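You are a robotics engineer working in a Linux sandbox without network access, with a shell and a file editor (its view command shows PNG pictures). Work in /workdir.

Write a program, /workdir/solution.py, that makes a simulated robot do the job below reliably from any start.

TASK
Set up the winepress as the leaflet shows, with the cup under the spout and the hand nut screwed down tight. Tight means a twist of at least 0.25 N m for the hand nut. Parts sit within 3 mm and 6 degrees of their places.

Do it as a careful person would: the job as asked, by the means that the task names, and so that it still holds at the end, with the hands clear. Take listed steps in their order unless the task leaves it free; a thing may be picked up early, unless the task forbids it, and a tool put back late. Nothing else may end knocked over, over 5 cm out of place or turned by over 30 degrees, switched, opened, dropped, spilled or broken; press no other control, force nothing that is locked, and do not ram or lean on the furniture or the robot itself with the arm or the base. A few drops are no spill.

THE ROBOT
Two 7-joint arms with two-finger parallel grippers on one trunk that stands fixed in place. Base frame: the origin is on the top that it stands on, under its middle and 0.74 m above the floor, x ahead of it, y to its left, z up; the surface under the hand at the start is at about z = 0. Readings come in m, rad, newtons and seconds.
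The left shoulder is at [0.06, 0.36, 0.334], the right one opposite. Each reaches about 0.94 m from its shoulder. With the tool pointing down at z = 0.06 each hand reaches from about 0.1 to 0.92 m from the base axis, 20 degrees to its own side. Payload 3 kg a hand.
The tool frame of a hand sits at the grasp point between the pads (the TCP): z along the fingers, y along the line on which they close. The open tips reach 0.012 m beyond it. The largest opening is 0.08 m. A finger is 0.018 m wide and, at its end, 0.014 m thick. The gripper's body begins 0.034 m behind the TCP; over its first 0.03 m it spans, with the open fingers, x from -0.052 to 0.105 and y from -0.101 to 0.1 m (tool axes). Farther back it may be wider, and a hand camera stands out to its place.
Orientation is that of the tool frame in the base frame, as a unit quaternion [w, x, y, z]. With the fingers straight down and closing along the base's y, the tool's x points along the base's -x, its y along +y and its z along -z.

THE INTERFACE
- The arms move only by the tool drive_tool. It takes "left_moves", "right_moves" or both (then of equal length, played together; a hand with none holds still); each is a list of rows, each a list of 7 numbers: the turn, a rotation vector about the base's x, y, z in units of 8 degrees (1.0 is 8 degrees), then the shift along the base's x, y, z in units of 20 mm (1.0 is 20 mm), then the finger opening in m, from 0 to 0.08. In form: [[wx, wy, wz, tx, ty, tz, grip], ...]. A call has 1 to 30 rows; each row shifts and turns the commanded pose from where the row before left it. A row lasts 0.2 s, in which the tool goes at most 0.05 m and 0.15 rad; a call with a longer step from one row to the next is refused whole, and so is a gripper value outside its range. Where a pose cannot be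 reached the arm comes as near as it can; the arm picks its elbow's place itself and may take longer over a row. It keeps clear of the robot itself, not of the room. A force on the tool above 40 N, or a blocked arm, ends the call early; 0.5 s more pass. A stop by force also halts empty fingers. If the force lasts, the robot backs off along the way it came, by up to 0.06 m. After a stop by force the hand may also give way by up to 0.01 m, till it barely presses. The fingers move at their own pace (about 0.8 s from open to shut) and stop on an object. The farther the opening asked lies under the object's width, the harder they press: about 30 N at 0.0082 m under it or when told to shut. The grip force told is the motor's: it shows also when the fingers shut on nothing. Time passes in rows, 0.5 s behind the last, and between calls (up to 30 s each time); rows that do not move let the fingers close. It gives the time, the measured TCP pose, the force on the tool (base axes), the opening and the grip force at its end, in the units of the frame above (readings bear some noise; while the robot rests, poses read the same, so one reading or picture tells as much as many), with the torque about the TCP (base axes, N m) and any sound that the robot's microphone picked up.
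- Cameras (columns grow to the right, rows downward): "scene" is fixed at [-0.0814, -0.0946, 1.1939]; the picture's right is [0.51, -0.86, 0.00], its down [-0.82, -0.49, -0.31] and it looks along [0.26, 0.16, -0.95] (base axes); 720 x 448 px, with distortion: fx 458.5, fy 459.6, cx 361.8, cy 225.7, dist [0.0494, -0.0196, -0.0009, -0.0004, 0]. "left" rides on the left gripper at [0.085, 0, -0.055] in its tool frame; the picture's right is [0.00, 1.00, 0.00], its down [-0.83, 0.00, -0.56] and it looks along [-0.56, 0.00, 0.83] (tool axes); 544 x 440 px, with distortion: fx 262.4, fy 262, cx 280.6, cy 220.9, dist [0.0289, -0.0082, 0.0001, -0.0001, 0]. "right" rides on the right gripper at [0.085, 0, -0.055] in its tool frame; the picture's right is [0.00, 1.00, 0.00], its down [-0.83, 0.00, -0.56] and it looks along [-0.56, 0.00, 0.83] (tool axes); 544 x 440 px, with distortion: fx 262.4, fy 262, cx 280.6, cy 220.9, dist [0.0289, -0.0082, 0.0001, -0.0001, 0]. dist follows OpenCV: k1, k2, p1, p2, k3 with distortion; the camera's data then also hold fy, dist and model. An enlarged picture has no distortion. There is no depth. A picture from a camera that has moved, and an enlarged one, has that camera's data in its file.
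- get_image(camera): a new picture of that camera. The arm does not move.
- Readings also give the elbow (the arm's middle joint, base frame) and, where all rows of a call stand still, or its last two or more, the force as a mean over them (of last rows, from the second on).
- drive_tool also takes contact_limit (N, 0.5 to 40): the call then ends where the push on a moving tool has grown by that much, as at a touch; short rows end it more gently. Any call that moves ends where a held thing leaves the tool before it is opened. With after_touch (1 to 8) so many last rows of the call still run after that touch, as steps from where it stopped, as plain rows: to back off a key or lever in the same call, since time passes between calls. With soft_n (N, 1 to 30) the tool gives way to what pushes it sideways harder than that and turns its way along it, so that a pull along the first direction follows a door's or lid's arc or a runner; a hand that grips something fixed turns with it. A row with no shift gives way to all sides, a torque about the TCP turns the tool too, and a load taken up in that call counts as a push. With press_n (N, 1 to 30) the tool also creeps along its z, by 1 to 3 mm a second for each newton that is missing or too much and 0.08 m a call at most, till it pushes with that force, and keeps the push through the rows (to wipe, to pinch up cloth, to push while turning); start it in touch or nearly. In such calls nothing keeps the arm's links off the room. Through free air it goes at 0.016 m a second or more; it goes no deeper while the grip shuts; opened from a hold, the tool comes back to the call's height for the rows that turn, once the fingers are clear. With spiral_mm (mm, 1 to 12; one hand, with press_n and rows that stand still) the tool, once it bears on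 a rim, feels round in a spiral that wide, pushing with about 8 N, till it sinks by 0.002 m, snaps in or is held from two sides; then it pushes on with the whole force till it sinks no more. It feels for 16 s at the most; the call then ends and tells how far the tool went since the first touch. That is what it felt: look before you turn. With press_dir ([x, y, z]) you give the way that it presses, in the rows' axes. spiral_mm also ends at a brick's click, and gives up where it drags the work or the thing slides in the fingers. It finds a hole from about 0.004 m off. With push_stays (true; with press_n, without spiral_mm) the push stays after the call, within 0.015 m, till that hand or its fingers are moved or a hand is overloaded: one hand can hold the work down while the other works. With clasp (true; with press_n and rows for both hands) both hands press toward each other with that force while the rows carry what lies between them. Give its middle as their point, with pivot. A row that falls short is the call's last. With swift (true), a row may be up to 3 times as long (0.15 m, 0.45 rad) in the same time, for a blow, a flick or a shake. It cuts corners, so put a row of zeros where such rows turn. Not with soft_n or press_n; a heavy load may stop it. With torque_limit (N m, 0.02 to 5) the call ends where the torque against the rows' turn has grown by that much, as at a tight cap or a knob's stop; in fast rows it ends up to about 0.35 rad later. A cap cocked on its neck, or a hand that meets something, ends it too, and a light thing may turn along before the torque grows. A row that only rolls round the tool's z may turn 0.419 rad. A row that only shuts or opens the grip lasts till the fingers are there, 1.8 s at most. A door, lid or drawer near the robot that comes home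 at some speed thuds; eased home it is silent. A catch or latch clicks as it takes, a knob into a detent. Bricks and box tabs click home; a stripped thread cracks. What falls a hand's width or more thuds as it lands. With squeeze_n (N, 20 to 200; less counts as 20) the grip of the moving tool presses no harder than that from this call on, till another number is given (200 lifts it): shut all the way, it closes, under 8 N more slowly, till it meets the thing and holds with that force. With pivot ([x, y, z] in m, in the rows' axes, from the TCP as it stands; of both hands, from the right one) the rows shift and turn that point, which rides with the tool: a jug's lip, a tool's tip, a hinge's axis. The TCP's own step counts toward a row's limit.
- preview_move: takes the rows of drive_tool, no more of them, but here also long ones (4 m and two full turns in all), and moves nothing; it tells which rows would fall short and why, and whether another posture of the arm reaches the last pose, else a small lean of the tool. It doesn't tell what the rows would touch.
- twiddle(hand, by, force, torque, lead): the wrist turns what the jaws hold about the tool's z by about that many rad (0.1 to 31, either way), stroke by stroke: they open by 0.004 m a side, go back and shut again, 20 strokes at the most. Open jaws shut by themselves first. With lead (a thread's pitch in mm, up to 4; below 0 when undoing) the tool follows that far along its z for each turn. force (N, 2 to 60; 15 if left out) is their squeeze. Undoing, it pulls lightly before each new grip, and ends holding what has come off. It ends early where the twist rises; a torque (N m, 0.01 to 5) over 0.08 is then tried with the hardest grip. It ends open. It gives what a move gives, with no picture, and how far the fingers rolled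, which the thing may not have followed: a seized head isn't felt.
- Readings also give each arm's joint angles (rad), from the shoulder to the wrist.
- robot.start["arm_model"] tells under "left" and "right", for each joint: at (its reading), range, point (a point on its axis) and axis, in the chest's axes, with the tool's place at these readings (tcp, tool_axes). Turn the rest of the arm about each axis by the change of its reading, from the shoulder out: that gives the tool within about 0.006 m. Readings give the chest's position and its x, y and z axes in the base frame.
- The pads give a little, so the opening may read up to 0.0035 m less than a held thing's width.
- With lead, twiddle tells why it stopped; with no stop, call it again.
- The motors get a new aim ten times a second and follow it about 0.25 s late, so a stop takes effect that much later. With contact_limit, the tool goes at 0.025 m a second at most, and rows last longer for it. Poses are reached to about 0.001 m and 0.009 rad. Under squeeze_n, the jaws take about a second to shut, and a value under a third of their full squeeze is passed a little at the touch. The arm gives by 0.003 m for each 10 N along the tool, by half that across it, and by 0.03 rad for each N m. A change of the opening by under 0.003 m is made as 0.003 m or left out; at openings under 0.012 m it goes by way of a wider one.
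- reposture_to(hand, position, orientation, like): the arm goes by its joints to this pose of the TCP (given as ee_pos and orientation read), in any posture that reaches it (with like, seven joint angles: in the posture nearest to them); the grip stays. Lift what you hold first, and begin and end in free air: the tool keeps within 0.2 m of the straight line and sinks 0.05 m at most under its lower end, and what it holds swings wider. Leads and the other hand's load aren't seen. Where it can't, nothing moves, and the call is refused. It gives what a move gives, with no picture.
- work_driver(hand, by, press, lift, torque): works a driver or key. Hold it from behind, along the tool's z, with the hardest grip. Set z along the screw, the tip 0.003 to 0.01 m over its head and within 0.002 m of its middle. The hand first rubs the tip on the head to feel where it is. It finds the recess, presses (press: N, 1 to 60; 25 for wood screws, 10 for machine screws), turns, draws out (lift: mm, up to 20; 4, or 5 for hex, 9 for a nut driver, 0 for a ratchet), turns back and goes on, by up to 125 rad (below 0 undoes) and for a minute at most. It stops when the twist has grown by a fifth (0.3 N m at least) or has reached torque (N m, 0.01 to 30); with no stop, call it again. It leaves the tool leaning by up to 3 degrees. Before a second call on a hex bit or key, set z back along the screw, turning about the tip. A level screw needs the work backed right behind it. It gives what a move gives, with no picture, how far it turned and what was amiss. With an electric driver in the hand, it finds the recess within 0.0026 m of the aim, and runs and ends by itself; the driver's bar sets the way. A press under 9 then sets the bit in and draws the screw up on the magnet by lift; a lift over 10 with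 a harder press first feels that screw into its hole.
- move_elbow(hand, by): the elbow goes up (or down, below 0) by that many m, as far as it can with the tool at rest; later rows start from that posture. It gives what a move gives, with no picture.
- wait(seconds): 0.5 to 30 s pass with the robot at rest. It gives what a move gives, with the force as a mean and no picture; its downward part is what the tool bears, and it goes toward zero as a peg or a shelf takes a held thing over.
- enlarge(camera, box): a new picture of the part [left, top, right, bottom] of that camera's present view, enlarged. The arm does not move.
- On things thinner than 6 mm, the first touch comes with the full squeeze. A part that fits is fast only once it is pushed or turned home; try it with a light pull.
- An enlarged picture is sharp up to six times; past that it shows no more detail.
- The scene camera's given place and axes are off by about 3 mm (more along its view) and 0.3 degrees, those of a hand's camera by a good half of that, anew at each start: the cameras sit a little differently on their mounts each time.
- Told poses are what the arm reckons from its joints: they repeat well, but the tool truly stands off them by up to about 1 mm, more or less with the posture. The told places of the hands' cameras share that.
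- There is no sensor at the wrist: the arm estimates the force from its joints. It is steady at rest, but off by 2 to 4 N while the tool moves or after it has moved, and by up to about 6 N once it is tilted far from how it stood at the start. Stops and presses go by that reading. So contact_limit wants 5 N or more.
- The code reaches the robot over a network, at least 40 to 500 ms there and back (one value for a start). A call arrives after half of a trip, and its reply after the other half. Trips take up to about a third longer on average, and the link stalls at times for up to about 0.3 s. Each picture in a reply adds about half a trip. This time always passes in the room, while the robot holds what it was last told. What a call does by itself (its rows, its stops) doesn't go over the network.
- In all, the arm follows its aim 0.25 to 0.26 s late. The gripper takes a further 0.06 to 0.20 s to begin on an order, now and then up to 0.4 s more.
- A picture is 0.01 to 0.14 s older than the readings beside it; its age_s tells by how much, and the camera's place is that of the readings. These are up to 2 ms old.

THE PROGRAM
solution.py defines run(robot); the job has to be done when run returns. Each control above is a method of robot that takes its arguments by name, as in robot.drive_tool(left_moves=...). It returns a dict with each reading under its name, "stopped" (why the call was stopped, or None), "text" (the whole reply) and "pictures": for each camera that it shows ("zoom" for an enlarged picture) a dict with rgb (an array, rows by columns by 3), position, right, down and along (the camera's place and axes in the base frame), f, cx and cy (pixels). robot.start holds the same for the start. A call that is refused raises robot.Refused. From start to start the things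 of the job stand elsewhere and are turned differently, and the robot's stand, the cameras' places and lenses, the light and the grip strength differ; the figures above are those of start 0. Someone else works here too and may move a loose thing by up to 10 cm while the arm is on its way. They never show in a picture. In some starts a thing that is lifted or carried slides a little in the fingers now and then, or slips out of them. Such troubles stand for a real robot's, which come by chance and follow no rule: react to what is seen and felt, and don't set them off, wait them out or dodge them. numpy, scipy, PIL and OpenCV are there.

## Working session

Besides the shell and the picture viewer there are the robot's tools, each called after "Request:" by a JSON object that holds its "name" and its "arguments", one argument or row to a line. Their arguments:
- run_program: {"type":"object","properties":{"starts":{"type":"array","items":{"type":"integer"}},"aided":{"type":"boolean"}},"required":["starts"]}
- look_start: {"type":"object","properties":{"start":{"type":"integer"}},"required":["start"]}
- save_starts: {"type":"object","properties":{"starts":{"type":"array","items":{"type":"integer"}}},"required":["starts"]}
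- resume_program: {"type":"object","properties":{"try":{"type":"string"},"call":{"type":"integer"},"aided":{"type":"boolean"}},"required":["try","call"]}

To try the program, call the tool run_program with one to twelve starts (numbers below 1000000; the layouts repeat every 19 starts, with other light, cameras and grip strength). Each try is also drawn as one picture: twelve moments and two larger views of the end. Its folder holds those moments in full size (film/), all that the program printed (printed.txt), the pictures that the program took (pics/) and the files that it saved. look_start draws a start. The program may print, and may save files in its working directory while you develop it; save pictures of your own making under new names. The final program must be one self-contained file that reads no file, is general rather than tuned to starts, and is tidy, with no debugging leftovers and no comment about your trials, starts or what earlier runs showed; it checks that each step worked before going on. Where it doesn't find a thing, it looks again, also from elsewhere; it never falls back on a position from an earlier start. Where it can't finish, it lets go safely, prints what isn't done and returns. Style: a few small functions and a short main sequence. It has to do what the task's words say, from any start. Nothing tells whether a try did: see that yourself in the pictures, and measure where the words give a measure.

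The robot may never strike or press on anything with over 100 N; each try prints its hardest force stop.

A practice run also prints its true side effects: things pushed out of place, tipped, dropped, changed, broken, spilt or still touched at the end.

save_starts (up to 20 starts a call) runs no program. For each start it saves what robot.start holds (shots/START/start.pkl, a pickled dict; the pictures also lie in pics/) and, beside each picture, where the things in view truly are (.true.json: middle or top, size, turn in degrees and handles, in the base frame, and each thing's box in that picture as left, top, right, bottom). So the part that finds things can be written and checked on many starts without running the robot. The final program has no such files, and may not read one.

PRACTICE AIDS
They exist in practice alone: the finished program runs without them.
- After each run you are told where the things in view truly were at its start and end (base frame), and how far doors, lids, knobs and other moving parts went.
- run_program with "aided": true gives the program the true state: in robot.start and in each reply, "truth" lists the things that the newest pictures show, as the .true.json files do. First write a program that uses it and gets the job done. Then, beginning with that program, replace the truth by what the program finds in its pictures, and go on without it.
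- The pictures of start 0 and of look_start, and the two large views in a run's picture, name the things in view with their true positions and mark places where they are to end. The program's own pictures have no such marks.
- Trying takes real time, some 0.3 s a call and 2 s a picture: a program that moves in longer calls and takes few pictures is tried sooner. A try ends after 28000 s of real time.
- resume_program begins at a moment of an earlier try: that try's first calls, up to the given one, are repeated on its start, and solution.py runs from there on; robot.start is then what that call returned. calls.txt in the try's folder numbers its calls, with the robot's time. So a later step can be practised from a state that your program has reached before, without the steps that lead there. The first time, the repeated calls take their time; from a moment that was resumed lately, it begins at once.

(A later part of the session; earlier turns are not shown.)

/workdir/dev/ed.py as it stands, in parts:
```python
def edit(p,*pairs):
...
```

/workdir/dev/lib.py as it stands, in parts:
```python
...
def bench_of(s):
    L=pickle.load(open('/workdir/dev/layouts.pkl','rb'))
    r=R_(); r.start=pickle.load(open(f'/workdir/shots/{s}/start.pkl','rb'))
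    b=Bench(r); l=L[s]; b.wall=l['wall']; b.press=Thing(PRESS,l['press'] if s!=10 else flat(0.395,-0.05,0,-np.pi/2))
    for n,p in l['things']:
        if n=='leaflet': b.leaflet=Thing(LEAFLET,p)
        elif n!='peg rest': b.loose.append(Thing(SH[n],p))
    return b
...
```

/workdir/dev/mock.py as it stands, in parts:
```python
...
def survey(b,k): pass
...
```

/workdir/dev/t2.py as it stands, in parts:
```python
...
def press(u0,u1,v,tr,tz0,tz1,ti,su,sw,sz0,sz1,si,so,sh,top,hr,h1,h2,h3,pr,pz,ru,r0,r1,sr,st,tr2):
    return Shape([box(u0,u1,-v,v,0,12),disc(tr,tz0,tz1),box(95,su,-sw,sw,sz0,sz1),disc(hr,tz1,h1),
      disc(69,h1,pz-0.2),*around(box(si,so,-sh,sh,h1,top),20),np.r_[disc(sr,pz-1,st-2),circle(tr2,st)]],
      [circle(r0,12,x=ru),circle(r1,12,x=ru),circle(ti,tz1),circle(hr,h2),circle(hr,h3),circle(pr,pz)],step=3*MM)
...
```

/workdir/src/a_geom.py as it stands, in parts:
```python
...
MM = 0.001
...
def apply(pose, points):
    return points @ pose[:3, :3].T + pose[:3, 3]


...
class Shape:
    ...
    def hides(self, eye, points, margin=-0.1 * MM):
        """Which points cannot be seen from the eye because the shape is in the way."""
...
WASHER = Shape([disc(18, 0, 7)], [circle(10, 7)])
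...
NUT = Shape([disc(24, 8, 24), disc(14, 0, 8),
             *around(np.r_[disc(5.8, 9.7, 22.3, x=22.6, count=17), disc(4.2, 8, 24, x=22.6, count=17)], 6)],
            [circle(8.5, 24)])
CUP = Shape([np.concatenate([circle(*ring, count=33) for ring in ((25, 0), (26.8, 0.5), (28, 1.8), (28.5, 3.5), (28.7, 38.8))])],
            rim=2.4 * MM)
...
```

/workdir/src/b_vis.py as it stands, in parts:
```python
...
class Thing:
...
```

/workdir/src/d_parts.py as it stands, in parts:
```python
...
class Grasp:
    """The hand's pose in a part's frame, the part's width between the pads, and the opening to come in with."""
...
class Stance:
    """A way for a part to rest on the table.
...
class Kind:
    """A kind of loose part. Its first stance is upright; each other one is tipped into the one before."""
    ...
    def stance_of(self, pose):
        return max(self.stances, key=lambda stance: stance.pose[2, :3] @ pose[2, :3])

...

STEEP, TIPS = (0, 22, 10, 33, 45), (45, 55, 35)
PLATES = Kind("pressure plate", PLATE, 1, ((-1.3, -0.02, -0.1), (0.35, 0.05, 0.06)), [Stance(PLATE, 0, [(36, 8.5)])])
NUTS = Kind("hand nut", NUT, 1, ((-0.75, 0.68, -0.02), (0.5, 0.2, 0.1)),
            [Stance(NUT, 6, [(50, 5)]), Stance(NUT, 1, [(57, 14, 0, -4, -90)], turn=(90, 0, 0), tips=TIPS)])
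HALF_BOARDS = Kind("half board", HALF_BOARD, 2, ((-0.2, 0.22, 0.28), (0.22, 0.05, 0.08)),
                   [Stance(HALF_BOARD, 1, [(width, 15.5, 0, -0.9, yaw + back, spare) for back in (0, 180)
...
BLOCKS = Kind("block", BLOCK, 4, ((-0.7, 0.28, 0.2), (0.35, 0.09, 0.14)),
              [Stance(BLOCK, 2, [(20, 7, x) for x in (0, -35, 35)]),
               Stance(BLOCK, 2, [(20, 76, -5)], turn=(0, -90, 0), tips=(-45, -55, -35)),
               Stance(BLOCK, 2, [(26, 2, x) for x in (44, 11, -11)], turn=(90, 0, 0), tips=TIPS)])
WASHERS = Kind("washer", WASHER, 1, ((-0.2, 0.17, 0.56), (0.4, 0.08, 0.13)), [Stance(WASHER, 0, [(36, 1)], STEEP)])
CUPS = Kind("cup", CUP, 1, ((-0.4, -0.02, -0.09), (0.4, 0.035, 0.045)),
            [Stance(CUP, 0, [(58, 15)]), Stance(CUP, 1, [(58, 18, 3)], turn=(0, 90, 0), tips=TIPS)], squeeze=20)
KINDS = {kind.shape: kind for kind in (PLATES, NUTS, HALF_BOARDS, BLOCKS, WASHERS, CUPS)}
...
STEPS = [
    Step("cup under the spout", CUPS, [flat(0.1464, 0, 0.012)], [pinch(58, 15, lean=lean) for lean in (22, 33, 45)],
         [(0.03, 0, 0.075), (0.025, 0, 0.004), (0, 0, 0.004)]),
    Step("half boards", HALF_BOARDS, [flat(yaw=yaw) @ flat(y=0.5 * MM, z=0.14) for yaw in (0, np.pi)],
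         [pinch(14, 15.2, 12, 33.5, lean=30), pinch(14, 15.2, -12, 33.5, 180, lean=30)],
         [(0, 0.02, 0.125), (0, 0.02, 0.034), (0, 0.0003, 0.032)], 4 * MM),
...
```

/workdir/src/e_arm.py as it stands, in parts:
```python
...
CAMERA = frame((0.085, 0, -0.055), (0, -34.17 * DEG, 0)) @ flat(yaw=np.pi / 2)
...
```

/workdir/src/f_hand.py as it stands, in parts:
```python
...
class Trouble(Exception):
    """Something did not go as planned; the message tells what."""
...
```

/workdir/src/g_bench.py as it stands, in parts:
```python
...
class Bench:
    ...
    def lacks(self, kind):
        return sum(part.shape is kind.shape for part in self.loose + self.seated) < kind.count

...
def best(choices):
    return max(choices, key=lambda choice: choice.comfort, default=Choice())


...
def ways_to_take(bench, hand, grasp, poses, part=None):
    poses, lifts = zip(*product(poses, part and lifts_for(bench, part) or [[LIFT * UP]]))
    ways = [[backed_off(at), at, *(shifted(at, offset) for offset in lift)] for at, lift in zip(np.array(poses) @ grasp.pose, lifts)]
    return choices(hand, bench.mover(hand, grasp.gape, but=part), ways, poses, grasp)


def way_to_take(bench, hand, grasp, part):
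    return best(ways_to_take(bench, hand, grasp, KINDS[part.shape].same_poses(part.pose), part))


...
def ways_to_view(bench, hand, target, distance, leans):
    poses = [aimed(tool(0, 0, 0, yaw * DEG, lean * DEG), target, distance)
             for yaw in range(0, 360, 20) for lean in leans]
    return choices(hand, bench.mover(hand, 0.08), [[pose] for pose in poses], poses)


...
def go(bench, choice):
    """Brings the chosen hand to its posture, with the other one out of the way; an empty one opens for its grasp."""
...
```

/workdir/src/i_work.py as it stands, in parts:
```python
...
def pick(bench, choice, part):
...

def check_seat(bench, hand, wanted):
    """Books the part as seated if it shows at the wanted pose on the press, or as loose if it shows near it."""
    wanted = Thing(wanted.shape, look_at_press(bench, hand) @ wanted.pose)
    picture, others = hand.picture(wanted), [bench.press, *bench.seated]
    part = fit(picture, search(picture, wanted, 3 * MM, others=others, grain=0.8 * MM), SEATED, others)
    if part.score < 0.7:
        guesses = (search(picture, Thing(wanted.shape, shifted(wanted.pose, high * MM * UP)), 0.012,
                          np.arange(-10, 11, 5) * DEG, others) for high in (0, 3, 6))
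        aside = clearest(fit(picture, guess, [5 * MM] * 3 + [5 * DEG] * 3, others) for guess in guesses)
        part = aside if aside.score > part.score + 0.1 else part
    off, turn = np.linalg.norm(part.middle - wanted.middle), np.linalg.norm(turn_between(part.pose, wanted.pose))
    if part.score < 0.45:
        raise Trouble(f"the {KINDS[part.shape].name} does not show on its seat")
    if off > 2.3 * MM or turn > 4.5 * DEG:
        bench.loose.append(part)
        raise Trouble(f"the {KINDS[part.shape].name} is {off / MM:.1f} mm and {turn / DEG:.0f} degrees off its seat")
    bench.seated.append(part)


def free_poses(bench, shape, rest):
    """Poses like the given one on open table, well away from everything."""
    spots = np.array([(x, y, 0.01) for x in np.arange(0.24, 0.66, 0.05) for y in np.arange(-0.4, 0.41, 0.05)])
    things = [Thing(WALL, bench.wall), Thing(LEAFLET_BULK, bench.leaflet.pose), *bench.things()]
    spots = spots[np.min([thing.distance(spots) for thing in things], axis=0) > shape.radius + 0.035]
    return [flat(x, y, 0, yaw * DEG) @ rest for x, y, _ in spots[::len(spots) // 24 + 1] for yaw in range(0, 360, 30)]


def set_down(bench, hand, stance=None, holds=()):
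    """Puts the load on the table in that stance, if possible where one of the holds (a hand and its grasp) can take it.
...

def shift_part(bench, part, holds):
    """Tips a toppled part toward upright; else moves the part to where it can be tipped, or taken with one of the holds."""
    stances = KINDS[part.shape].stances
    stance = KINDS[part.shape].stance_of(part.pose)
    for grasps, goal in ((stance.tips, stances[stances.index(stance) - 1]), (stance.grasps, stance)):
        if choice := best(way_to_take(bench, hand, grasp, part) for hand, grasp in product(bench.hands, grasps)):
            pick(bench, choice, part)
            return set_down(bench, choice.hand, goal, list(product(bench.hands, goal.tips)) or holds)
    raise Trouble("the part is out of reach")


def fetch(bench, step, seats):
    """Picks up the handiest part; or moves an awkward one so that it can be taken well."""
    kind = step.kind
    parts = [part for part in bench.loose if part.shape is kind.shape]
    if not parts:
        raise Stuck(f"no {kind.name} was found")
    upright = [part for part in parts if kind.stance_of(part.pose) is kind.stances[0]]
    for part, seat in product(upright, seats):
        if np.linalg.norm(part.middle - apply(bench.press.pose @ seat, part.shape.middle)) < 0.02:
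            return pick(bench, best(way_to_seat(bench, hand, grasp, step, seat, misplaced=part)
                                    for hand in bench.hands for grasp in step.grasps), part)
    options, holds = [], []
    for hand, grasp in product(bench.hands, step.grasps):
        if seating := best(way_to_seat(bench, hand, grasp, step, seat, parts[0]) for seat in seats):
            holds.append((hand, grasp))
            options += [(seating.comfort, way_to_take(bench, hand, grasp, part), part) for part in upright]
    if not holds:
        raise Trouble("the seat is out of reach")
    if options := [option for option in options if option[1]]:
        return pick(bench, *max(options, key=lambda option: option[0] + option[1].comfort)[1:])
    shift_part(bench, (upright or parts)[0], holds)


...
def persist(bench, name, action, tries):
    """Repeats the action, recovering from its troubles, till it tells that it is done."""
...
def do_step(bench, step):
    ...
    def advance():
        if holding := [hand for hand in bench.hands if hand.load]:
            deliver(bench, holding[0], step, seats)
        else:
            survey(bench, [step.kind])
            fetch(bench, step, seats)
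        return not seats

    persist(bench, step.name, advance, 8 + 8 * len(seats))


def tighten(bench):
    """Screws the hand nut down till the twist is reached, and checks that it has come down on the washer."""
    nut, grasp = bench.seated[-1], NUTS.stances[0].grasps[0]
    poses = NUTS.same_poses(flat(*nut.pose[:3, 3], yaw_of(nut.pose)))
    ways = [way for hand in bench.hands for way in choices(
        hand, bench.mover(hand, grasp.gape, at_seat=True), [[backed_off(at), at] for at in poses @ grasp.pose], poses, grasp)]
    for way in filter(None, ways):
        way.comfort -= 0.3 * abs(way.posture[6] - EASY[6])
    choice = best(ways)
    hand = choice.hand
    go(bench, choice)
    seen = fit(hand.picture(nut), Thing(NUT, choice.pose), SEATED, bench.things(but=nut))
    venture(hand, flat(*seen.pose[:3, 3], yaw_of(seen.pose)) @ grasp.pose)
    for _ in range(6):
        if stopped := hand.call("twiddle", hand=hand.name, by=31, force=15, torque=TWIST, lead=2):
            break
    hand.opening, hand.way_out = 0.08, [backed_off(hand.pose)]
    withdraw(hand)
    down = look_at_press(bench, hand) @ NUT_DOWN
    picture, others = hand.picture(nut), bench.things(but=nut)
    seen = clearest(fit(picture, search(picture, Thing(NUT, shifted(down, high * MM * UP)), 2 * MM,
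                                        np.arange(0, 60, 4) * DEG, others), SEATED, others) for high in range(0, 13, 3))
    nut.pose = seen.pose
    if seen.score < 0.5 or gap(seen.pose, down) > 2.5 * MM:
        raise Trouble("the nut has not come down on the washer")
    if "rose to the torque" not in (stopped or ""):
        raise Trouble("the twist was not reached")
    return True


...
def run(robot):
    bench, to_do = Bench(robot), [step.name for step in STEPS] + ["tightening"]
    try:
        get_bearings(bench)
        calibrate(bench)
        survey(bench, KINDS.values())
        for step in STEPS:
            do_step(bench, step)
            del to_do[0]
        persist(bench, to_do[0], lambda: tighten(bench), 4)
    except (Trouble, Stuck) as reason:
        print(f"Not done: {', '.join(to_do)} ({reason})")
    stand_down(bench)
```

```bash
cd /workdir; cat dev/mock.py; cat dev/hook.py; cat mk.sh; ls; ls dev
```

```text
exec(open('/workdir/dev/lib.py').read())
import io,contextlib
LOG=[]; VERB=False
def _set(h,q):
    T=h.arm.forward(q[None])[0][0]
    h.readings.update({f'{h.name}_joint angles':q,f'{h.name}_ee_pos':T[:3,3],f'{h.name}_orientation':np.roll(Rotation.from_matrix(T[:3,:3]).as_quat(),1),'stopped':None})
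def _call(self,control,**a):
    self.calls=getattr(self,'calls',0)+1
    if control=='reposture_to':
        q=np.array(a['like']); self.travelled=getattr(self,'travelled',0)+gap(self.pose,self.arm.forward(q[None])[0][0]); _set(self,q)
    elif control=='drive_tool':
        q=self.posture; T=self.pose
        for r in a[self.name+'_moves']:
            T=T.copy(); T[:3,:3]=Rotation.from_rotvec(np.array(r[:3])*8*DEG).as_matrix()@T[:3,:3]; T[:3,3]+=np.array(r[3:6])*0.02
            q=self.arm.solve(q[None],T[None],3)[0][0]
        _set(self,q); self.readings[self.name+'_grip_width']=r[6] or self.expected
    elif control=='twiddle': return 'rose to the torque'
Hand.call=_call
Hand.picture=lambda self,thing=None: None
def locate(p,part,*a): return Thing(part.shape,part.pose,1.0)
def look_at_load(b,h): pass
def look_at_press(b,h): return b.press.pose
def check_seat(b,h,w): b.seated.append(Thing(w.shape,b.press.pose@w.pose))
def survey(b,k): pass
_pick,_set_down,_place=pick,set_down,place
def pick(b,c,part):
    if c: c.hand.expected=c.grasp.width
    LOG.append(f'{KINDS[part.shape].name[:2]}{c.hand.name[0].upper() if c else "?"}{c.comfort:.1f}'); return _pick(b,c,part)
def set_down(b,h,*a):
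    LOG.append('down'); return _set_down(b,h,*a)
def place(b,c,*a):
    LOG.append(f'>{c.comfort:.1f}'); return _place(b,c,*a)
def free(b,t):
    o=[Thing(WALL,b.wall),Thing(LEAFLET_BULK,b.leaflet.pose),Thing(PRESS_BULK,b.press.pose),*b.fixed,*b.loose]
    pts=apply(t.pose,t.shape.edges[::4,0])
    return min(x.distance(pts).min() for x in o)>0.012
def scenario(s,seed):
    b=bench_of(s); rng=np.random.default_rng(abs(seed)*100+s)
    for h in b.hands: _set(h,PARKED.copy())
    if not b.leaflet: b.leaflet=Thing(LEAFLET,b.wall@flat(-0.14,b.press.pose[1,3]+0.33,0,-np.pi/2))
    for k in KINDS.values():
        while b.lacks(k):
            t=Thing(k.shape,flat(rng.uniform(0.15,0.6),rng.uniform(-0.5,0.5),0,rng.uniform(0,7)))
            if free(b,t): b.loose.append(t)
    if seed>=100:
        for p in [p for p in b.loose if p.shape is BLOCK]:
            b.loose.remove(p)
            for _ in range(100):
                t=Thing(BLOCK,flat(*(p.middle[:2]+rng.normal(size=2)*0.015),0,yaw_of(p.pose)+rng.normal()*0.25)@BLOCKS.stances[2].pose)
                if free(b,t): break
            else: t=p
            b.loose.append(t)
    elif seed>0:
        for p in [b.loose[i] for i in rng.permutation(len(b.loose))[:3]]:
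            if p.shape is WASHER: continue
            b.loose.remove(p); k=KINDS[p.shape]
            for _ in range(100):
                a=rng.uniform(0,7); st=k.stances[-1] if p.shape is BLOCK and rng.random()<0.7 else k.stances[rng.integers(len(k.stances))] if TOPPLE else k.stances[0]
                t=Thing(p.shape,flat(*(p.middle[:2]+rng.uniform(0.03,0.1)*np.array([np.cos(a),np.sin(a)])),0,yaw_of(p.pose)+rng.normal()*0.6)@st.pose)
                if free(b,t): break
            else: t=p
            b.loose.append(t)
    return b
TOPPLE=False
def play(s,seed):
    b=scenario(s,seed); LOG.clear(); t0=time.process_time(); out=io.StringIO(); res='ok'
    with contextlib.redirect_stdout(out):
        try:
            for step in (STEPS[2:4] if seed>=100 else STEPS[:1] if seed<0 else STEPS): do_step(b,step)
        except Stuck as e: res='FAIL %s %s'%(e,[(show(p.pose)[[0,1,3,4,5]].round().tolist()) for p in b.loose if p.shape is step.kind.shape])
    from collections import Counter
    msgs=Counter(out.getvalue().split('\n')[:-1])
    print(s,seed,res,dict(msgs) or '','downs',LOG.count('down'),'calls',sum(getattr(h,'calls',0) for h in b.hands),'t%.0f'%(time.process_time()-t0),' '.join(LOG[:60]) if VERB else '',flush=True)
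    return b
if __name__=='__main__' and len(sys.argv)>2:
    VERB='v' in sys.argv; TOPPLE='t' in sys.argv
    for seed in eval(sys.argv[2]):
        for s in eval(sys.argv[1]): play(s,seed)


# ---- dev hook
import pickle, sys, time, traceback
np.set_printoptions(precision=2, suppress=True, linewidth=200)
_NAMES = {id(v): k for k, v in list(globals().items()) if isinstance(v, Shape)}
_TN = {'HALF_BOARD': 'half board', 'BLOCK': 'notched block', 'PLATE': 'pressure plate', 'WASHER': 'thick washer', 'NUT': 'hand nut', 'CUP': 'enamel cup', 'LEAFLET': 'leaflet'}
_S = dict(n=0, t=0, fits=[], log=open('log.txt', 'w'), truth=[], depth=0, bench=None)
def _log(*a):
    print(f"{_S['n']:4d} {_S['t']:6.1f}", ' ' * _S['depth'], *a, file=_S['log'], flush=True)
def _show(T): return np.r_[T[:3, 3] * 1000, np.degrees(Rotation.from_matrix(T[:3, :3]).as_euler('xyz'))].round(1)
def _th(t): return (_NAMES[id(t.shape)], t.pose, t.score)
def _vs(t):
    n = _TN.get(_NAMES[id(t.shape)]); c = [x for x in _S['truth'] if x['name'] == n]
    if not c: return ''
    m = apply(t.pose, np.array([0, 0.0345, 0.015])) if t.shape is HALF_BOARD else t.middle
    x = min(c, key=lambda x: np.linalg.norm(m - x['centre']))
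    return f"truth-est {((x['centre'] - m) * 1000).round(1)} yaw {x['yaw']} tilt {x['tilt']}"
_call = Hand.call
def _call2(self, control, **a):
    try: r = _call(self, control, **a)
    except Trouble as e:
        if 'slipped' in str(e):
            _S['n'] += 1; _S['t'] = self.readings['t']; _log('SLIP', control, _show(self.pose), e)
        else: _log('REFUSED', control, e)
        raise
    _S['n'] += 1; _S['t'] = self.readings['t']
    if 'truth' in self.readings and control == 'enlarge':
        t = self.readings['truth']; _S['truth'] = t['things'] if isinstance(t, dict) else t
    if control == 'enlarge':
        self.readings['pictures']['zoom']['n'] = _S['n']
    elif control != 'wait':
        rows = a.get(self.name + '_moves')
        what = f"{(np.sum(rows, 0)[3:6] * 20).round(1)} g{rows[0][6] * 1000:.0f}" if rows else ''
        extra = [l[:200] for l in self.readings['text'].split('\n') if not l.startswith(('stops so far', 'left_', 'right_', 'chest', 't:', 'left joints', 'right joints', 'stopped in row')) and l]
        _log('.', self.name[0], control, what, _show(self.pose), 'w%.1f' % (self.reading('grip_width') * 1000), 'F', self.reading('contact_force'), 'q', self.posture, ('STOP ' + r[:90]) if r else '', *extra)
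    return r
Hand.call = _call2
_fit = fit
def fit(picture, thing, slack, others=(), reach=2 * MM):
    r = _fit(picture, thing, slack, others, reach)
    who = sys._getframe(1).f_code.co_name
    k = 1
    while who in ('refit', 'locate', '<genexpr>', 'clearest', '<listcomp>', '<lambda>'):
        k += 1; who = sys._getframe(k).f_code.co_name
    if who not in ('guesses', 'find_leaflet', 'find_press'):
        _S['fits'].append(dict(who=who, n=picture.data.get('n'), pose=picture.pose, blockers=[_th(t) for t in picture.blockers], thing=_th(thing), others=[_th(t) for t in others], slack=slack, reach=reach, result=_th(r), truth=_S['truth']))
        _log('fit', who, _NAMES[id(r.shape)], '%.2f' % r.score, _show(r.pose), 'moved', ((r.middle - thing.middle) * 1000).round(1), _vs(r) if who != 'look_at_load' else '')
    return r
def _wrap(name, after=None):
    f = globals()[name]
    def g(*a, **k):
        if not after: _log('>', name, *[x.name for x in a if hasattr(x, 'name')], *[f'{x.hand.name} {x.comfort:.2f}' for x in a if isinstance(x, Choice) and x])
        _S['depth'] += 1
        try: r = f(*a, **k)
        except Trouble as e:
            _log('!', name, e); raise
        finally: _S['depth'] -= 1
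        if after: after(r, *a)
        return r
    globals()[name] = g
for _n in ('pick', 'place', 'fetch', 'set_down', 'shift_part', 'recover', 'do_step', 'tighten', 'scan'): _wrap(_n)
_wrap('look_at_load', lambda r, b, h: _log('load', _show(h.load.pose), _vs(h.held)))
_wrap('calibrate', lambda r, b: _log('press', _show(b.press.pose), *[_show(h.mount) for h in b.hands]))
_wrap('get_bearings', lambda r, b: _log('wall', _show(b.wall), 'press', _show(b.press.pose), '%.2f' % b.press.score, 'leaflet', _show(b.leaflet.pose), '%.2f' % b.leaflet.score))
_run = run
def run(robot):
    try: _run(robot)
    except Exception: _log(traceback.format_exc()); raise
    finally: pickle.dump(_S['fits'], open('fits.pkl', 'wb'))
#!/bin/sh
cd /workdir; cat src/[a-z]_*.py > solution.py
[ "$1" = final ] || cat dev/hook.py >> solution.py
python -m pyflakes solution.py 2>/dev/null | head; python -c "import ast;ast.parse(open('/workdir/solution.py').read())"; wc -l solution.py
dev
mk.sh
my
pics
runs
shots
solution.py
src
src_015
start0
base.py
e1.py
e2.py
e3.py
e4.py
e5.py
e6.py
e7.py
e8.py
ed.py
hook.py
kin.py
l.sh
layouts.pkl
lib.py
ll.sh
meas.py
mock.py
mont.py
opt.py
stats.py
t1.py
t10.py
t11.py
t12.py
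t13.py
t14.py
t15.py
t16.py
t17.py
t18.py
t19.py
t2.py
t20.py
t21.py
t22.py
t23.py
t24.py
t25.py
t26.py
t27.py
t28.py
t3.py
t4.py
t5.py
t6.py
t7.py
t8.py
t9.py
t_ledge.py
t_wall.py
v.py
x.py
x1.py
```

```bash
cd /workdir; ./mk.sh; export OMP_NUM_THREADS=1 OPENBLAS_NUM_THREADS=1; cat dev/lib.py; timeout 550 python dev/mock.py "[5]" "[100]" v
```

```text
1534 solution.py
import pickle,sys,glob,time
for f in sorted(glob.glob('/workdir/src/[a-z]_*.py')): exec(compile(open(f).read(),f,'exec'))
np.set_printoptions(precision=4,suppress=True,linewidth=200)
def load(n): return pickle.load(open('/workdir/runs/'+n+'.pkl','rb'))
def pic(d,w=None):
    bl=[]
    if 'tool' in d:
        T=np.eye(4);T[:3,3],T[:3,:3]=d['tool']; bl=fingers(T,w if w is not None else d.get('grip',0.08))
    if d.get('dist') is not None:
        K=np.array([[d['f'],0,d['cx']],[0,d['fy'],d['cy']],[0,0,1]]);K2=K.copy();K2[1,1]=d['f']
        d={**d,'rgb':cv2.undistort(d['rgb'],K,np.array(d['dist'],float),None,K2)}
    return Picture(d,camera_pose(d),bl)
def draw(p,things,scale=1.5,others=(),label=None):
    im=cv2.resize(p.rgb.astype(np.uint8),None,fx=scale,fy=scale,interpolation=cv2.INTER_CUBIC)
    for t in things:
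        sl=p.slopes(t)
        l,n=p.edges_of(t,[o for o in list(others)+list(things) if o is not t])
        if not len(l): continue
        px=p.project(apply(t.pose,l)); m,c=nearest_edges(sl,px,n,1.5)
        for (u,v),a,b in zip((px+0.5)*scale-0.5,m,c):
            cv2.circle(im,(int(u*16),int(v*16)),14,(0,255,0) if abs(a)<1.5 and b>0.25 else (0,200,255),-1,cv2.LINE_AA,4)
    if label: cv2.putText(im,label,(5,18),0,0.55,(255,255,255),2); cv2.putText(im,label,(5,18),0,0.55,(0,0,0),1)
    return im
def sheet(ims,cols,out='/workdir/my/m.png'):
    h=max(i.shape[0] for i in ims);w=max(i.shape[1] for i in ims)
    ims=[np.pad(i,((0,h-i.shape[0]),(0,w-i.shape[1]),(0,0))) for i in ims]
    while len(ims)%cols: ims.append(ims[0]*0)
    cv2.imwrite(out,np.vstack([np.hstack(ims[i:i+cols]) for i in range(0,len(ims),cols)])[...,::-1])
def show(T): return np.r_[T[:3,3]*1000,np.degrees(Rotation.from_matrix(T[:3,:3]).as_euler('xyz'))].round(2)
SH={'half board':HALF_BOARD,'notched block':BLOCK,'pressure plate':PLATE,'thick washer':WASHER,'hand nut':NUT,'enamel cup':CUP,'peg rest':PEG_REST,'leaflet':LEAFLET}
def tpose(t):
    T=flat(t['centre'][0],t['centre'][1],t['foot_top_z'][0],t['yaw']*DEG)
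    return T@frame((0,-0.0345,0)) if t['name']=='half board' else T
def tthings(tr):
    tr=tr['things'] if isinstance(tr,dict) else tr
    return [(t['name'],Thing(SH[t['name']],tpose(t))) for t in tr if t['name'] in SH]
import json
def truth0(s):
    T={}
    for c in ('scene','left','right'):
        for t in json.load(open(f'/workdir/shots/{s}/pics/000_{c}.true.json'))['things']: T[(t['name'],tuple(t['centre']))]=t
    return list(T.values())
NAMES={id(v):k for k,v in list(globals().items()) if isinstance(v,Shape)}
class R_: pass
def bench_of(s):
    L=pickle.load(open('/workdir/dev/layouts.pkl','rb'))
    r=R_(); r.start=pickle.load(open(f'/workdir/shots/{s}/start.pkl','rb'))
    b=Bench(r); l=L[s]; b.wall=l['wall']; b.press=Thing(PRESS,l['press'] if s!=10 else flat(0.395,-0.05,0,-np.pi/2))
    for n,p in l['things']:
        if n=='leaflet': b.leaflet=Thing(LEAFLET,p)
        elif n!='peg rest': b.loose.append(Thing(SH[n],p))
    return b
def why(m,way):
    out=[]
    for sw in (0,0.9,-0.9):
        q,miss=m.arm.postures_for(np.array(way[:1]),sw)
        if miss[0]>MM: out.append('noIK'); continue
        tr=[q[0]];worst=0
        for a,b in zip(way,way[1:]):
            n=int(gap(a,b)/0.04)+1
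            for k in range(1,n+1):
                g=b.copy();g[:3,3]=(a+k/n*(b-a))[:3,3]
                q,miss=m.arm.solve(q,g[None],3);tr.append(q[0]);worst=max(worst,miss[0])
        tr=np.array(tr); sl=np.minimum(tr-m.arm.limits[0],m.arm.limits[1]-tr).min(0)
        c,r=m.arm.spheres(tr,m.opening,m.load)
        rooms=[((t.distance(c)-r-be),NAMES[id(t.shape)]) for t,be in m.obstacles]
        d,w=cKDTree(m.other_arm[0][0]).query(c,3); rooms.append(((d-m.other_arm[1][w]).min(-1)-r-0.04,'other')); rooms.append((c[...,2]-r+5*MM,'floor'))
        ro,n=min(rooms,key=lambda x:x[0].min())
        out.append(f'miss{worst*1000:.0f} q{sl.argmin()+1}:{sl.min():.2f} {n}:{ro.min()*1000:.0f}@{ro.min(0).argmin()}')
    return ' | '.join(out)
from PIL import Image
def th(x): return Thing(globals()[x[0]],x[1],x[2])
def fits(run):
    F=pickle.load(open(f'/workdir/runs/{run}/fits.pkl','rb'))
    for f in F: f['run']=run
    return F
def zoom_of(run,n):
    n+=sum('REFUSED' in l and 'slipped' in l and int(l.split()[0])<n for l in open(f'/workdir/runs/{run}/log.txt'))
    calls=[int(l.split()[0]) for l in open(f'/workdir/runs/{run}/calls.txt') if 'enlarge' in l]
    n=sorted(int(f.split('/')[-1].split('_')[0]) for f in glob.glob(f'/workdir/runs/{run}/pics/*_zoom.png'))[calls.index(n)]
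    d=json.load(open(f'/workdir/runs/{run}/pics/{n:03d}_zoom.json')); d['rgb']=np.array(Image.open(f'/workdir/runs/{run}/pics/{n:03d}_zoom.png').convert('RGB')); return d
def fpic(f):
    return Picture(zoom_of(f['run'],f['n']),f['pose'],[th(b) for b in f['blockers']])
def fdraw(f,scale=1.0,thing=None):
    p=fpic(f); t=thing or th(f['result'])
    return draw(p,[t],scale,[th(o) for o in f['others']],f"{f['run'][4:]} {f['n']} {f['who']} {t.score:.2f}")
5 100 FAIL upper blocks: too many tries [[499.0, -241.0, 90.0, -45.0, -45.0], [296.0, -361.0, -60.0, -90.0, 0.0]] {'upper blocks: the part is out of reach': 24} downs 7 calls 149 t59 blL0.5 down blL1.9 down blL1.9 down blL1.5 down blL2.0 down blL2.0 >1.4 blL2.0 down blL1.3 down blR2.0 >1.4/workdir/dev/mock.py:78: UserWarning: Gimbal lock detected. Setting third angle to zero since it is not possible to uniquely determine all angles.
  for s in eval(sys.argv[1]): play(s,seed)
```

```bash
cd /workdir; export OMP_NUM_THREADS=1 OPENBLAS_NUM_THREADS=1; cat > dev/t29.py <<'E'
exec(open('/workdir/dev/lib.py').read())
for s in (5,0,12):
    b=bench_of(s)
    for kind in (BLOCKS,NUTS,CUPS):
      for i,st in enumerate(kind.stances):
        if not st.tips: continue
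        goal=kind.stances[i-1]
        poses=free_poses(b,kind.shape,goal.pose)
        out=[]
        for g in st.tips:
            r=[]
            for h in b.hands:
                hold=Grasp(g.pose,g.width,g.width+0.012)
                w=[x.comfort for x in ways_to_take(b,h,hold,poses) if x]
                r.append(len(w))
            out.append(tuple(r))
        print(s,kind.name,i,len(poses),out,flush=True)
E
python dev/t29.py
```

```text
5 block 1 96 [(29, 4), (39, 9), (18, 1)]
5 block 2 96 [(44, 10), (36, 7), (31, 5), (46, 17), (45, 14), (36, 9), (39, 7), (24, 2), (0, 0)]
5 hand nut 1 264 [(0, 0), (49, 22), (0, 0)]
5 cup 1 180 [(0, 0), (45, 16), (0, 0)]
0 block 1 168 [(23, 105), (31, 121), (14, 82)]
0 block 2 168 [(57, 120), (47, 115), (37, 113), (56, 142), (53, 139), (44, 135), (48, 94), (35, 88), (0, 0)]
0 hand nut 1 204 [(0, 0), (51, 130), (0, 0)]
0 cup 1 192 [(0, 0), (50, 132), (0, 0)]
12 block 1 228 [(44, 108), (62, 117), (30, 76)]
12 block 2 228 [(86, 135), (69, 116), (61, 112), (100, 152), (91, 148), (75, 134), (72, 113), (51, 93), (0, 0)]
12 hand nut 1 276 [(0, 0), (69, 154), (0, 0)]
12 cup 1 276 [(0, 0), (80, 157), (0, 0)]
```

```bash
cd /workdir; cat dev/ed.py; cat > /tmp/e.py <<'E'
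import sys; sys.path.insert(0,'/workdir/dev')
from ed import edit
edit('src/d_parts.py',
 ('STEEP, TIPS = (0, 22, 10, 33, 45), (45, 55, 35)\n',''),
 ('turn=(90, 0, 0), tips=TIPS)])\nHALF','turn=(90, 0, 0), tips=(55, 62))])\nHALF'),
 ('turn=(90, 0, 0), tips=TIPS)])\nWASH','turn=(90, 0, 0), tips=(45, 55, 40))])\nWASH'),
 ('''WASHERS = Kind("washer", WASHER, 1, ((-0.2, 0.17, 0.56), (0.4, 0.08, 0.13)), [Stance(WASHER, 0, [(36, 1)], STEEP)])''',
  '''WASHERS = Kind("washer", WASHER, 1, ((-0.2, 0.17, 0.56), (0.4, 0.08, 0.13)),
               [Stance(WASHER, 0, [(36, 1)], (0, 22, 10, 33, 45))])'''),
 ('turn=(0, 90, 0), tips=TIPS)]','turn=(0, 90, 0), tips=(55, 62))]'))
edit('src/i_work.py',
 (('def shift_part(','def fetch('),'''def shift_part(bench, parts, holds):
    """Tips a toppled part toward upright; else moves a part to where it can be tipped, or taken with one of the holds."""
    for part in parts:
        stances, stance = KINDS[part.shape].stances, KINDS[part.shape].stance_of(part.pose)
        for grasps, goal in ((stance.tips, stances[stances.index(stance) - 1]), (stance.grasps, stance)):
            if choice := best(way_to_take(bench, hand, grasp, part) for hand, grasp in product(bench.hands, grasps)):
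                pick(bench, choice, part)
                return set_down(bench, choice.hand, goal, list(product(bench.hands, goal.tips)) or holds)
    raise Trouble("the part is out of reach")


'''),
 ('shift_part(bench, (upright or parts)[0], holds)','shift_part(bench, sorted(parts, key=lambda part: kind.stances.index(kind.stance_of(part.pose))), holds)'),
 ('def free_poses(','''def is_filled(bench, step, seat):
    """Takes a camera to a free view of the seat, and looks whether a part sits right on it."""
    part = Thing(step.kind.shape, bench.press.pose @ seat)
    views = [view for hand in bench.hands for view in ways_to_view(bench, hand, part.middle, 0.22, (8, 30)) if view]
    for view in views:
        view.comfort -= 4 * bench.press.hides((view.pose @ CAMERA)[:3, 3], apply(part.pose, part.shape.skin), -MM).mean()
    try:
        go(bench, view := best(views))
        check_seat(bench, view.hand, Thing(part.shape, seat), 0.6)
    except Trouble:
        return False
    return True


def free_poses('''),
 ('def check_seat(bench, hand, wanted):','def check_seat(bench, hand, wanted, least_score=0.45):'),
 ('''    if part.score < 0.45:
        raise Trouble(f"the {KINDS[part.shape].name} does not show on its seat")''','''    if part.score < least_score:
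        raise Trouble(f"the {KINDS[part.shape].name} does not show on its seat")'''),
 ('''            survey(bench, [step.kind])
            fetch(bench, step, seats)
''','''            survey(bench, [step.kind])
            seats[:] = [seat for seat in seats if not (bench.lacks(step.kind) and is_filled(bench, step, seat))]
            if seats:
                fetch(bench, step, seats)
'''),
 ('def tighten(bench):','''def check_cup(bench):
    """Makes sure that the cup is still under the spout before anything is pressed."""
    step = STEPS[0]
    bench.seated = [part for part in bench.seated if part.shape is not CUP]
    if not is_filled(bench, step, step.seats[0]):
        do_step(bench, step)


def tighten(bench):'''),
 ('nut, grasp = bench.seated[-1], NUTS.stances[0].grasps[0]','nut, grasp = next(part for part in bench.seated if part.shape is NUT), NUTS.stances[0].grasps[0]'),
 ('        persist(bench, to_do[0], lambda','        check_cup(bench)\n        persist(bench, to_do[0], lambda'))
E
python /tmp/e.py; sed -i 's/^def check_seat(b,h,w):/def check_seat(b,h,w,l=0):/' dev/mock.py; sed -i "s/'tighten', 'scan')/'tighten', 'scan', 'check_cup', 'is_filled')/" dev/hook.py; ./mk.sh; export OMP_NUM_THREADS=1 OPENBLAS_NUM_THREADS=1; python dev/t29.py | head -4
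```

```text
def edit(p,*pairs):
    s=open(p).read()
    for a,b in pairs:
        if isinstance(a,tuple):
            i=s.index(a[0]); j=s.index(a[1],i) if a[1] else len(s); s=s[:i]+b+s[j:]
        else:
            assert a in s,(p,a); s=s.replace(a,b)
    open(p,'w').write(s)
1559 solution.py
5 block 1 96 [(29, 4), (39, 9), (18, 1)]
5 block 2 96 [(44, 10), (36, 7), (31, 5), (46, 17), (45, 14), (36, 9), (40, 7), (30, 3), (0, 0)]
5 hand nut 1 264 [(49, 22), (48, 27)]
5 cup 1 180 [(45, 16), (45, 25)]Traceback (most recent call last):
  File "/workdir/dev/t29.py", line 17, in <module>
    print(s,kind.name,i,len(poses),out,flush=True)
    ~~~~~^^^^^^^^^^^^^^^^^^^^^^^^^^^^^^^^^^^^^^^^^
BrokenPipeError: [Errno 32] Broken pipe
Exception ignored on flushing sys.stdout:
BrokenPipeError: [Errno 32] Broken pipe
```

```bash
cd /workdir; sed -i 's/tips=(45, 55, 40)/tips=(45, 55)/' src/d_parts.py; ./mk.sh; export OMP_NUM_THREADS=1 OPENBLAS_NUM_THREADS=1; nohup python dev/mock.py "range(19)" "[100]" > /tmp/mock100.txt 2>&1 &
```

```text
1559 solution.py
```

Request:
{"name": "run_program", "arguments": {
  "starts": [3,8,12,13,9,10],
  "aided": true
}}

```text
start 3: the program ran to its end; ended at 774 s after 384 calls; force stops 0; side effects: none; picture: runs/017_start3/film.png
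truly, at the start (base frame, m): half board middle [0.362, 0.403, 0.015], turned -38.0 degrees; notched block middle [0.244, -0.389, 0.013], turned 38.0 degrees; notched block middle [0.301, -0.526, 0.013], turned -4.0 degrees; half board middle [0.611, -0.093, 0.015], turned -149.0 degrees; notched block middle [0.193, -0.097, 0.013], turned 151.0 degrees; notched block middle [0.375, -0.332, 0.013], turned -91.0 degrees; pressure plate middle [0.375, 0.184, 0.011], turned 64.0 degrees; thick washer middle [0.487, 0.186, 0.012], turned -70.0 degrees; enamel cup middle [0.231, -0.227, 0.02], turned -5.0 degrees; hand nut middle [0.244, 0.075, 0.012], turned -166.0 degrees; leaflet middle [0.67, 0.245, 0.133], turned -85.0 degrees; peg rest middle [0.487, 0.186, 0.007], turned -70.0 degrees
truly, at the end (base frame, m): half board middle [0.36, -0.049, 0.155], turned 90.0 degrees; notched block middle [0.365, -0.05, 0.185], turned -90.0 degrees; notched block middle [0.425, -0.05, 0.185], turned 90.0 degrees; half board middle [0.43, -0.05, 0.155], turned -91.0 degrees; notched block middle [0.395, -0.02, 0.167], turned 0.0 degrees; notched block middle [0.395, -0.08, 0.167], turned -180.0 degrees; pressure plate middle [0.395, -0.051, 0.208], turned 100.0 degrees; thick washer middle [0.396, -0.051, 0.222], turned -167.0 degrees; enamel cup middle [0.394, -0.196, 0.032], turned -73.0 degrees; hand nut middle [0.395, -0.05, 0.238], turned -175.0 degrees
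half boards: the left hand stopped 3 mm short
lower blocks: the block is no longer where it was

start 8: the program ran to its end; ended at 770 s after 379 calls; force stops 0; side effects: none; picture: runs/017_start8/film.png
truly, at the start (base frame, m): half board middle [0.226, 0.254, 0.015], turned 137.0 degrees; notched block middle [0.211, -0.115, 0.013], turned -174.0 degrees; notched block middle [0.385, -0.221, 0.013], turned -42.0 degrees; half board middle [0.316, 0.546, 0.015], turned 175.0 degrees; notched block middle [0.592, -0.032, 0.013], turned -83.0 degrees; notched block middle [0.108, -0.143, 0.013], turned 76.0 degrees; pressure plate middle [0.494, 0.264, 0.011], turned -93.0 degrees; thick washer middle [0.444, 0.373, 0.012], turned -93.0 degrees; enamel cup middle [0.643, -0.196, 0.02], turned 51.0 degrees; hand nut middle [0.332, 0.4, 0.012], turned -32.0 degrees; leaflet middle [0.672, 0.444, 0.133], turned -88.0 degrees; peg rest middle [0.444, 0.373, 0.007], turned -93.0 degrees
truly, at the end (base frame, m): half board middle [0.43, 0.05, 0.155], turned -90.0 degrees; notched block middle [0.395, 0.02, 0.167], turned 0.0 degrees; notched block middle [0.396, 0.08, 0.167], turned 0.0 degrees; half board middle [0.36, 0.05, 0.155], turned 90.0 degrees; notched block middle [0.366, 0.05, 0.185], turned -90.0 degrees; notched block middle [0.425, 0.05, 0.185], turned -90.0 degrees; pressure plate middle [0.395, 0.049, 0.208], turned -20.0 degrees; thick washer middle [0.395, 0.05, 0.222], turned -145.0 degrees; enamel cup middle [0.395, -0.097, 0.032], turned -111.0 degrees; hand nut middle [0.395, 0.05, 0.238], turned 55.0 degrees
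cup under the spout: the left hand stopped 4 mm short

start 12: the program ran to its end; ended at 775 s after 388 calls; force stops 0; side effects: none; picture: runs/017_start12/film.png
truly, at the start (base frame, m): half board middle [0.181, 0.273, 0.015], turned 173.0 degrees; notched block middle [0.182, 0.097, 0.013], turned 92.0 degrees; notched block middle [0.239, -0.013, 0.013], turned -106.0 degrees; half board middle [0.359, 0.455, 0.015], turned -84.0 degrees; notched block middle [0.42, -0.269, 0.013], turned 91.0 degrees; notched block middle [0.403, -0.122, 0.013], turned -131.0 degrees; pressure plate middle [0.486, 0.583, 0.011], turned 136.0 degrees; thick washer middle [0.457, 0.395, 0.012], turned -102.0 degrees; enamel cup middle [0.186, -0.142, 0.02], turned 0.0 degrees; leaflet middle [0.673, 0.406, 0.133], turned -94.0 degrees; peg rest middle [0.457, 0.395, 0.007], turned -102.0 degrees
truly, at the end (base frame, m): half board middle [0.36, 0.15, 0.155], turned 90.0 degrees; notched block middle [0.425, 0.149, 0.185], turned 90.0 degrees; notched block middle [0.395, 0.12, 0.167], turned 0.0 degrees; half board middle [0.43, 0.15, 0.155], turned -90.0 degrees; notched block middle [0.395, 0.18, 0.167], turned -180.0 degrees; notched block middle [0.366, 0.15, 0.185], turned -90.0 degrees; pressure plate middle [0.395, 0.15, 0.208], turned -27.0 degrees; thick washer middle [0.395, 0.15, 0.222], turned 128.0 degrees; enamel cup middle [0.395, 0.003, 0.032], turned -52.0 degrees; hand nut middle [0.395, 0.15, 0.238], turned 61.0 degrees
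half boards: the half board is no longer where it was
hand nut: reposture_to was refused: it found no way there; nothing moved
hand nut: reposture_to was refused: it found no way there; nothing moved
hand nut: reposture_to was refused: it found no way there; nothing moved
hand nut: reposture_to was refused: it found no way there; nothing moved
hand nut: reposture_to was refused: it found no way there; nothing moved

start 13: the program ran to its end; ended at 898 s after 417 calls; force stops 0; side effects: none; picture: runs/017_start13/film.png
truly, at the start (base frame, m): half board middle [0.153, 0.138, 0.015], turned -76.0 degrees; notched block middle [0.603, -0.274, 0.013], turned -17.0 degrees; notched block middle [0.398, -0.419, 0.013], turned 16.0 degrees; half board middle [0.34, 0.289, 0.015], turned -114.0 degrees; notched block middle [0.12, -0.023, 0.013], turned -154.0 degrees; notched block middle [0.271, -0.234, 0.013], turned 106.0 degrees; pressure plate middle [0.568, 0.054, 0.011], turned -94.0 degrees; thick washer middle [0.449, 0.389, 0.012], turned -93.0 degrees; enamel cup middle [0.525, -0.069, 0.02], turned -172.0 degrees; hand nut middle [0.235, 0.316, 0.012], turned 10.0 degrees
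truly, at the end (base frame, m): half board middle [0.381, 0.049, 0.155], turned -90.0 degrees; notched block middle [0.346, 0.08, 0.167], turned 180.0 degrees; notched block middle [0.316, 0.05, 0.185], turned 90.0 degrees; half board middle [0.311, 0.049, 0.155], turned 90.0 degrees; notched block middle [0.375, 0.05, 0.185], turned 90.0 degrees; notched block middle [0.345, 0.02, 0.167], turned 0.0 degrees; pressure plate middle [0.345, 0.05, 0.208], turned -102.0 degrees; thick washer middle [0.345, 0.049, 0.222], turned 70.0 degrees; enamel cup middle [0.345, -0.097, 0.032], turned -116.0 degrees; hand nut middle [0.345, 0.05, 0.238], turned 0.0 degrees
half boards: the half board is no longer where it was
half boards: the half board slipped out of the right hand

start 9: the program ran to its end; ended at 789 s after 366 calls; force stops 0; side effects: none; picture: runs/017_start9/film.png
truly, at the start (base frame, m): half board middle [0.268, 0.339, 0.015], turned -22.0 degrees; notched block middle [0.554, -0.051, 0.013], turned 95.0 degrees; notched block middle [0.219, -0.229, 0.013], turned -81.0 degrees; half board middle [0.399, 0.261, 0.015], turned -97.0 degrees; notched block middle [0.363, -0.224, 0.013], turned 111.0 degrees; notched block middle [0.607, -0.26, 0.013], turned -18.0 degrees; pressure plate middle [0.643, 0.085, 0.011], turned -105.0 degrees; thick washer middle [0.494, 0.405, 0.012], turned -121.0 degrees; enamel cup middle [0.162, -0.102, 0.02], turned -67.0 degrees; hand nut middle [0.373, 0.446, 0.012], turned -31.0 degrees; leaflet middle [0.699, 0.388, 0.133], turned -89.0 degrees
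truly, at the end (base frame, m): half board middle [0.359, 0.051, 0.155], turned 90.0 degrees; notched block middle [0.365, 0.051, 0.185], turned 90.0 degrees; notched block middle [0.426, 0.05, 0.185], turned 90.0 degrees; half board middle [0.431, 0.05, 0.155], turned -90.0 degrees; notched block middle [0.395, 0.02, 0.167], turned 0.0 degrees; notched block middle [0.395, 0.08, 0.167], turned 0.0 degrees; pressure plate middle [0.395, 0.05, 0.208], turned -106.0 degrees; thick washer middle [0.395, 0.05, 0.222], turned 20.0 degrees; enamel cup middle [0.395, -0.098, 0.032], turned -126.0 degrees; hand nut middle [0.395, 0.05, 0.238], turned -127.0 degrees
pressure plate: the pressure plate slipped out of the left hand

start 10: the program ran to its end; ended at 777 s after 382 calls; force stops 0; side effects: none; picture: runs/017_start10/film.png
truly, at the start (base frame, m): half board middle [0.226, 0.026, 0.015], turned -87.0 degrees; notched block middle [0.252, -0.11, 0.013], turned -107.0 degrees; notched block middle [0.238, -0.289, 0.013], turned -91.0 degrees; half board middle [0.325, 0.297, 0.015], turned -59.0 degrees; notched block middle [0.542, -0.229, 0.013], turned 44.0 degrees; notched block middle [0.419, -0.344, 0.013], turned -3.0 degrees; pressure plate middle [0.334, 0.451, 0.011], turned -145.0 degrees; thick washer middle [0.436, 0.295, 0.012], turned -98.0 degrees; enamel cup middle [0.381, -0.257, 0.02], turned 104.0 degrees; peg rest middle [0.436, 0.295, 0.007], turned -98.0 degrees; leaflet middle [0.657, 0.411, 0.133], turned -92.0 degrees
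truly, at the end (base frame, m): half board middle [0.431, 0.049, 0.155], turned -91.0 degrees; notched block middle [0.425, 0.05, 0.185], turned -90.0 degrees; notched block middle [0.366, 0.05, 0.185], turned 90.0 degrees; half board middle [0.36, 0.05, 0.155], turned 90.0 degrees; notched block middle [0.395, 0.02, 0.167], turned 0.0 degrees; notched block middle [0.395, 0.08, 0.167], turned 0.0 degrees; pressure plate middle [0.395, 0.05, 0.208], turned 20.0 degrees; thick washer middle [0.395, 0.05, 0.222], turned 2.0 degrees; enamel cup middle [0.395, -0.097, 0.032], turned 0.0 degrees; hand nut middle [0.395, 0.05, 0.238], turned -128.0 degrees
```

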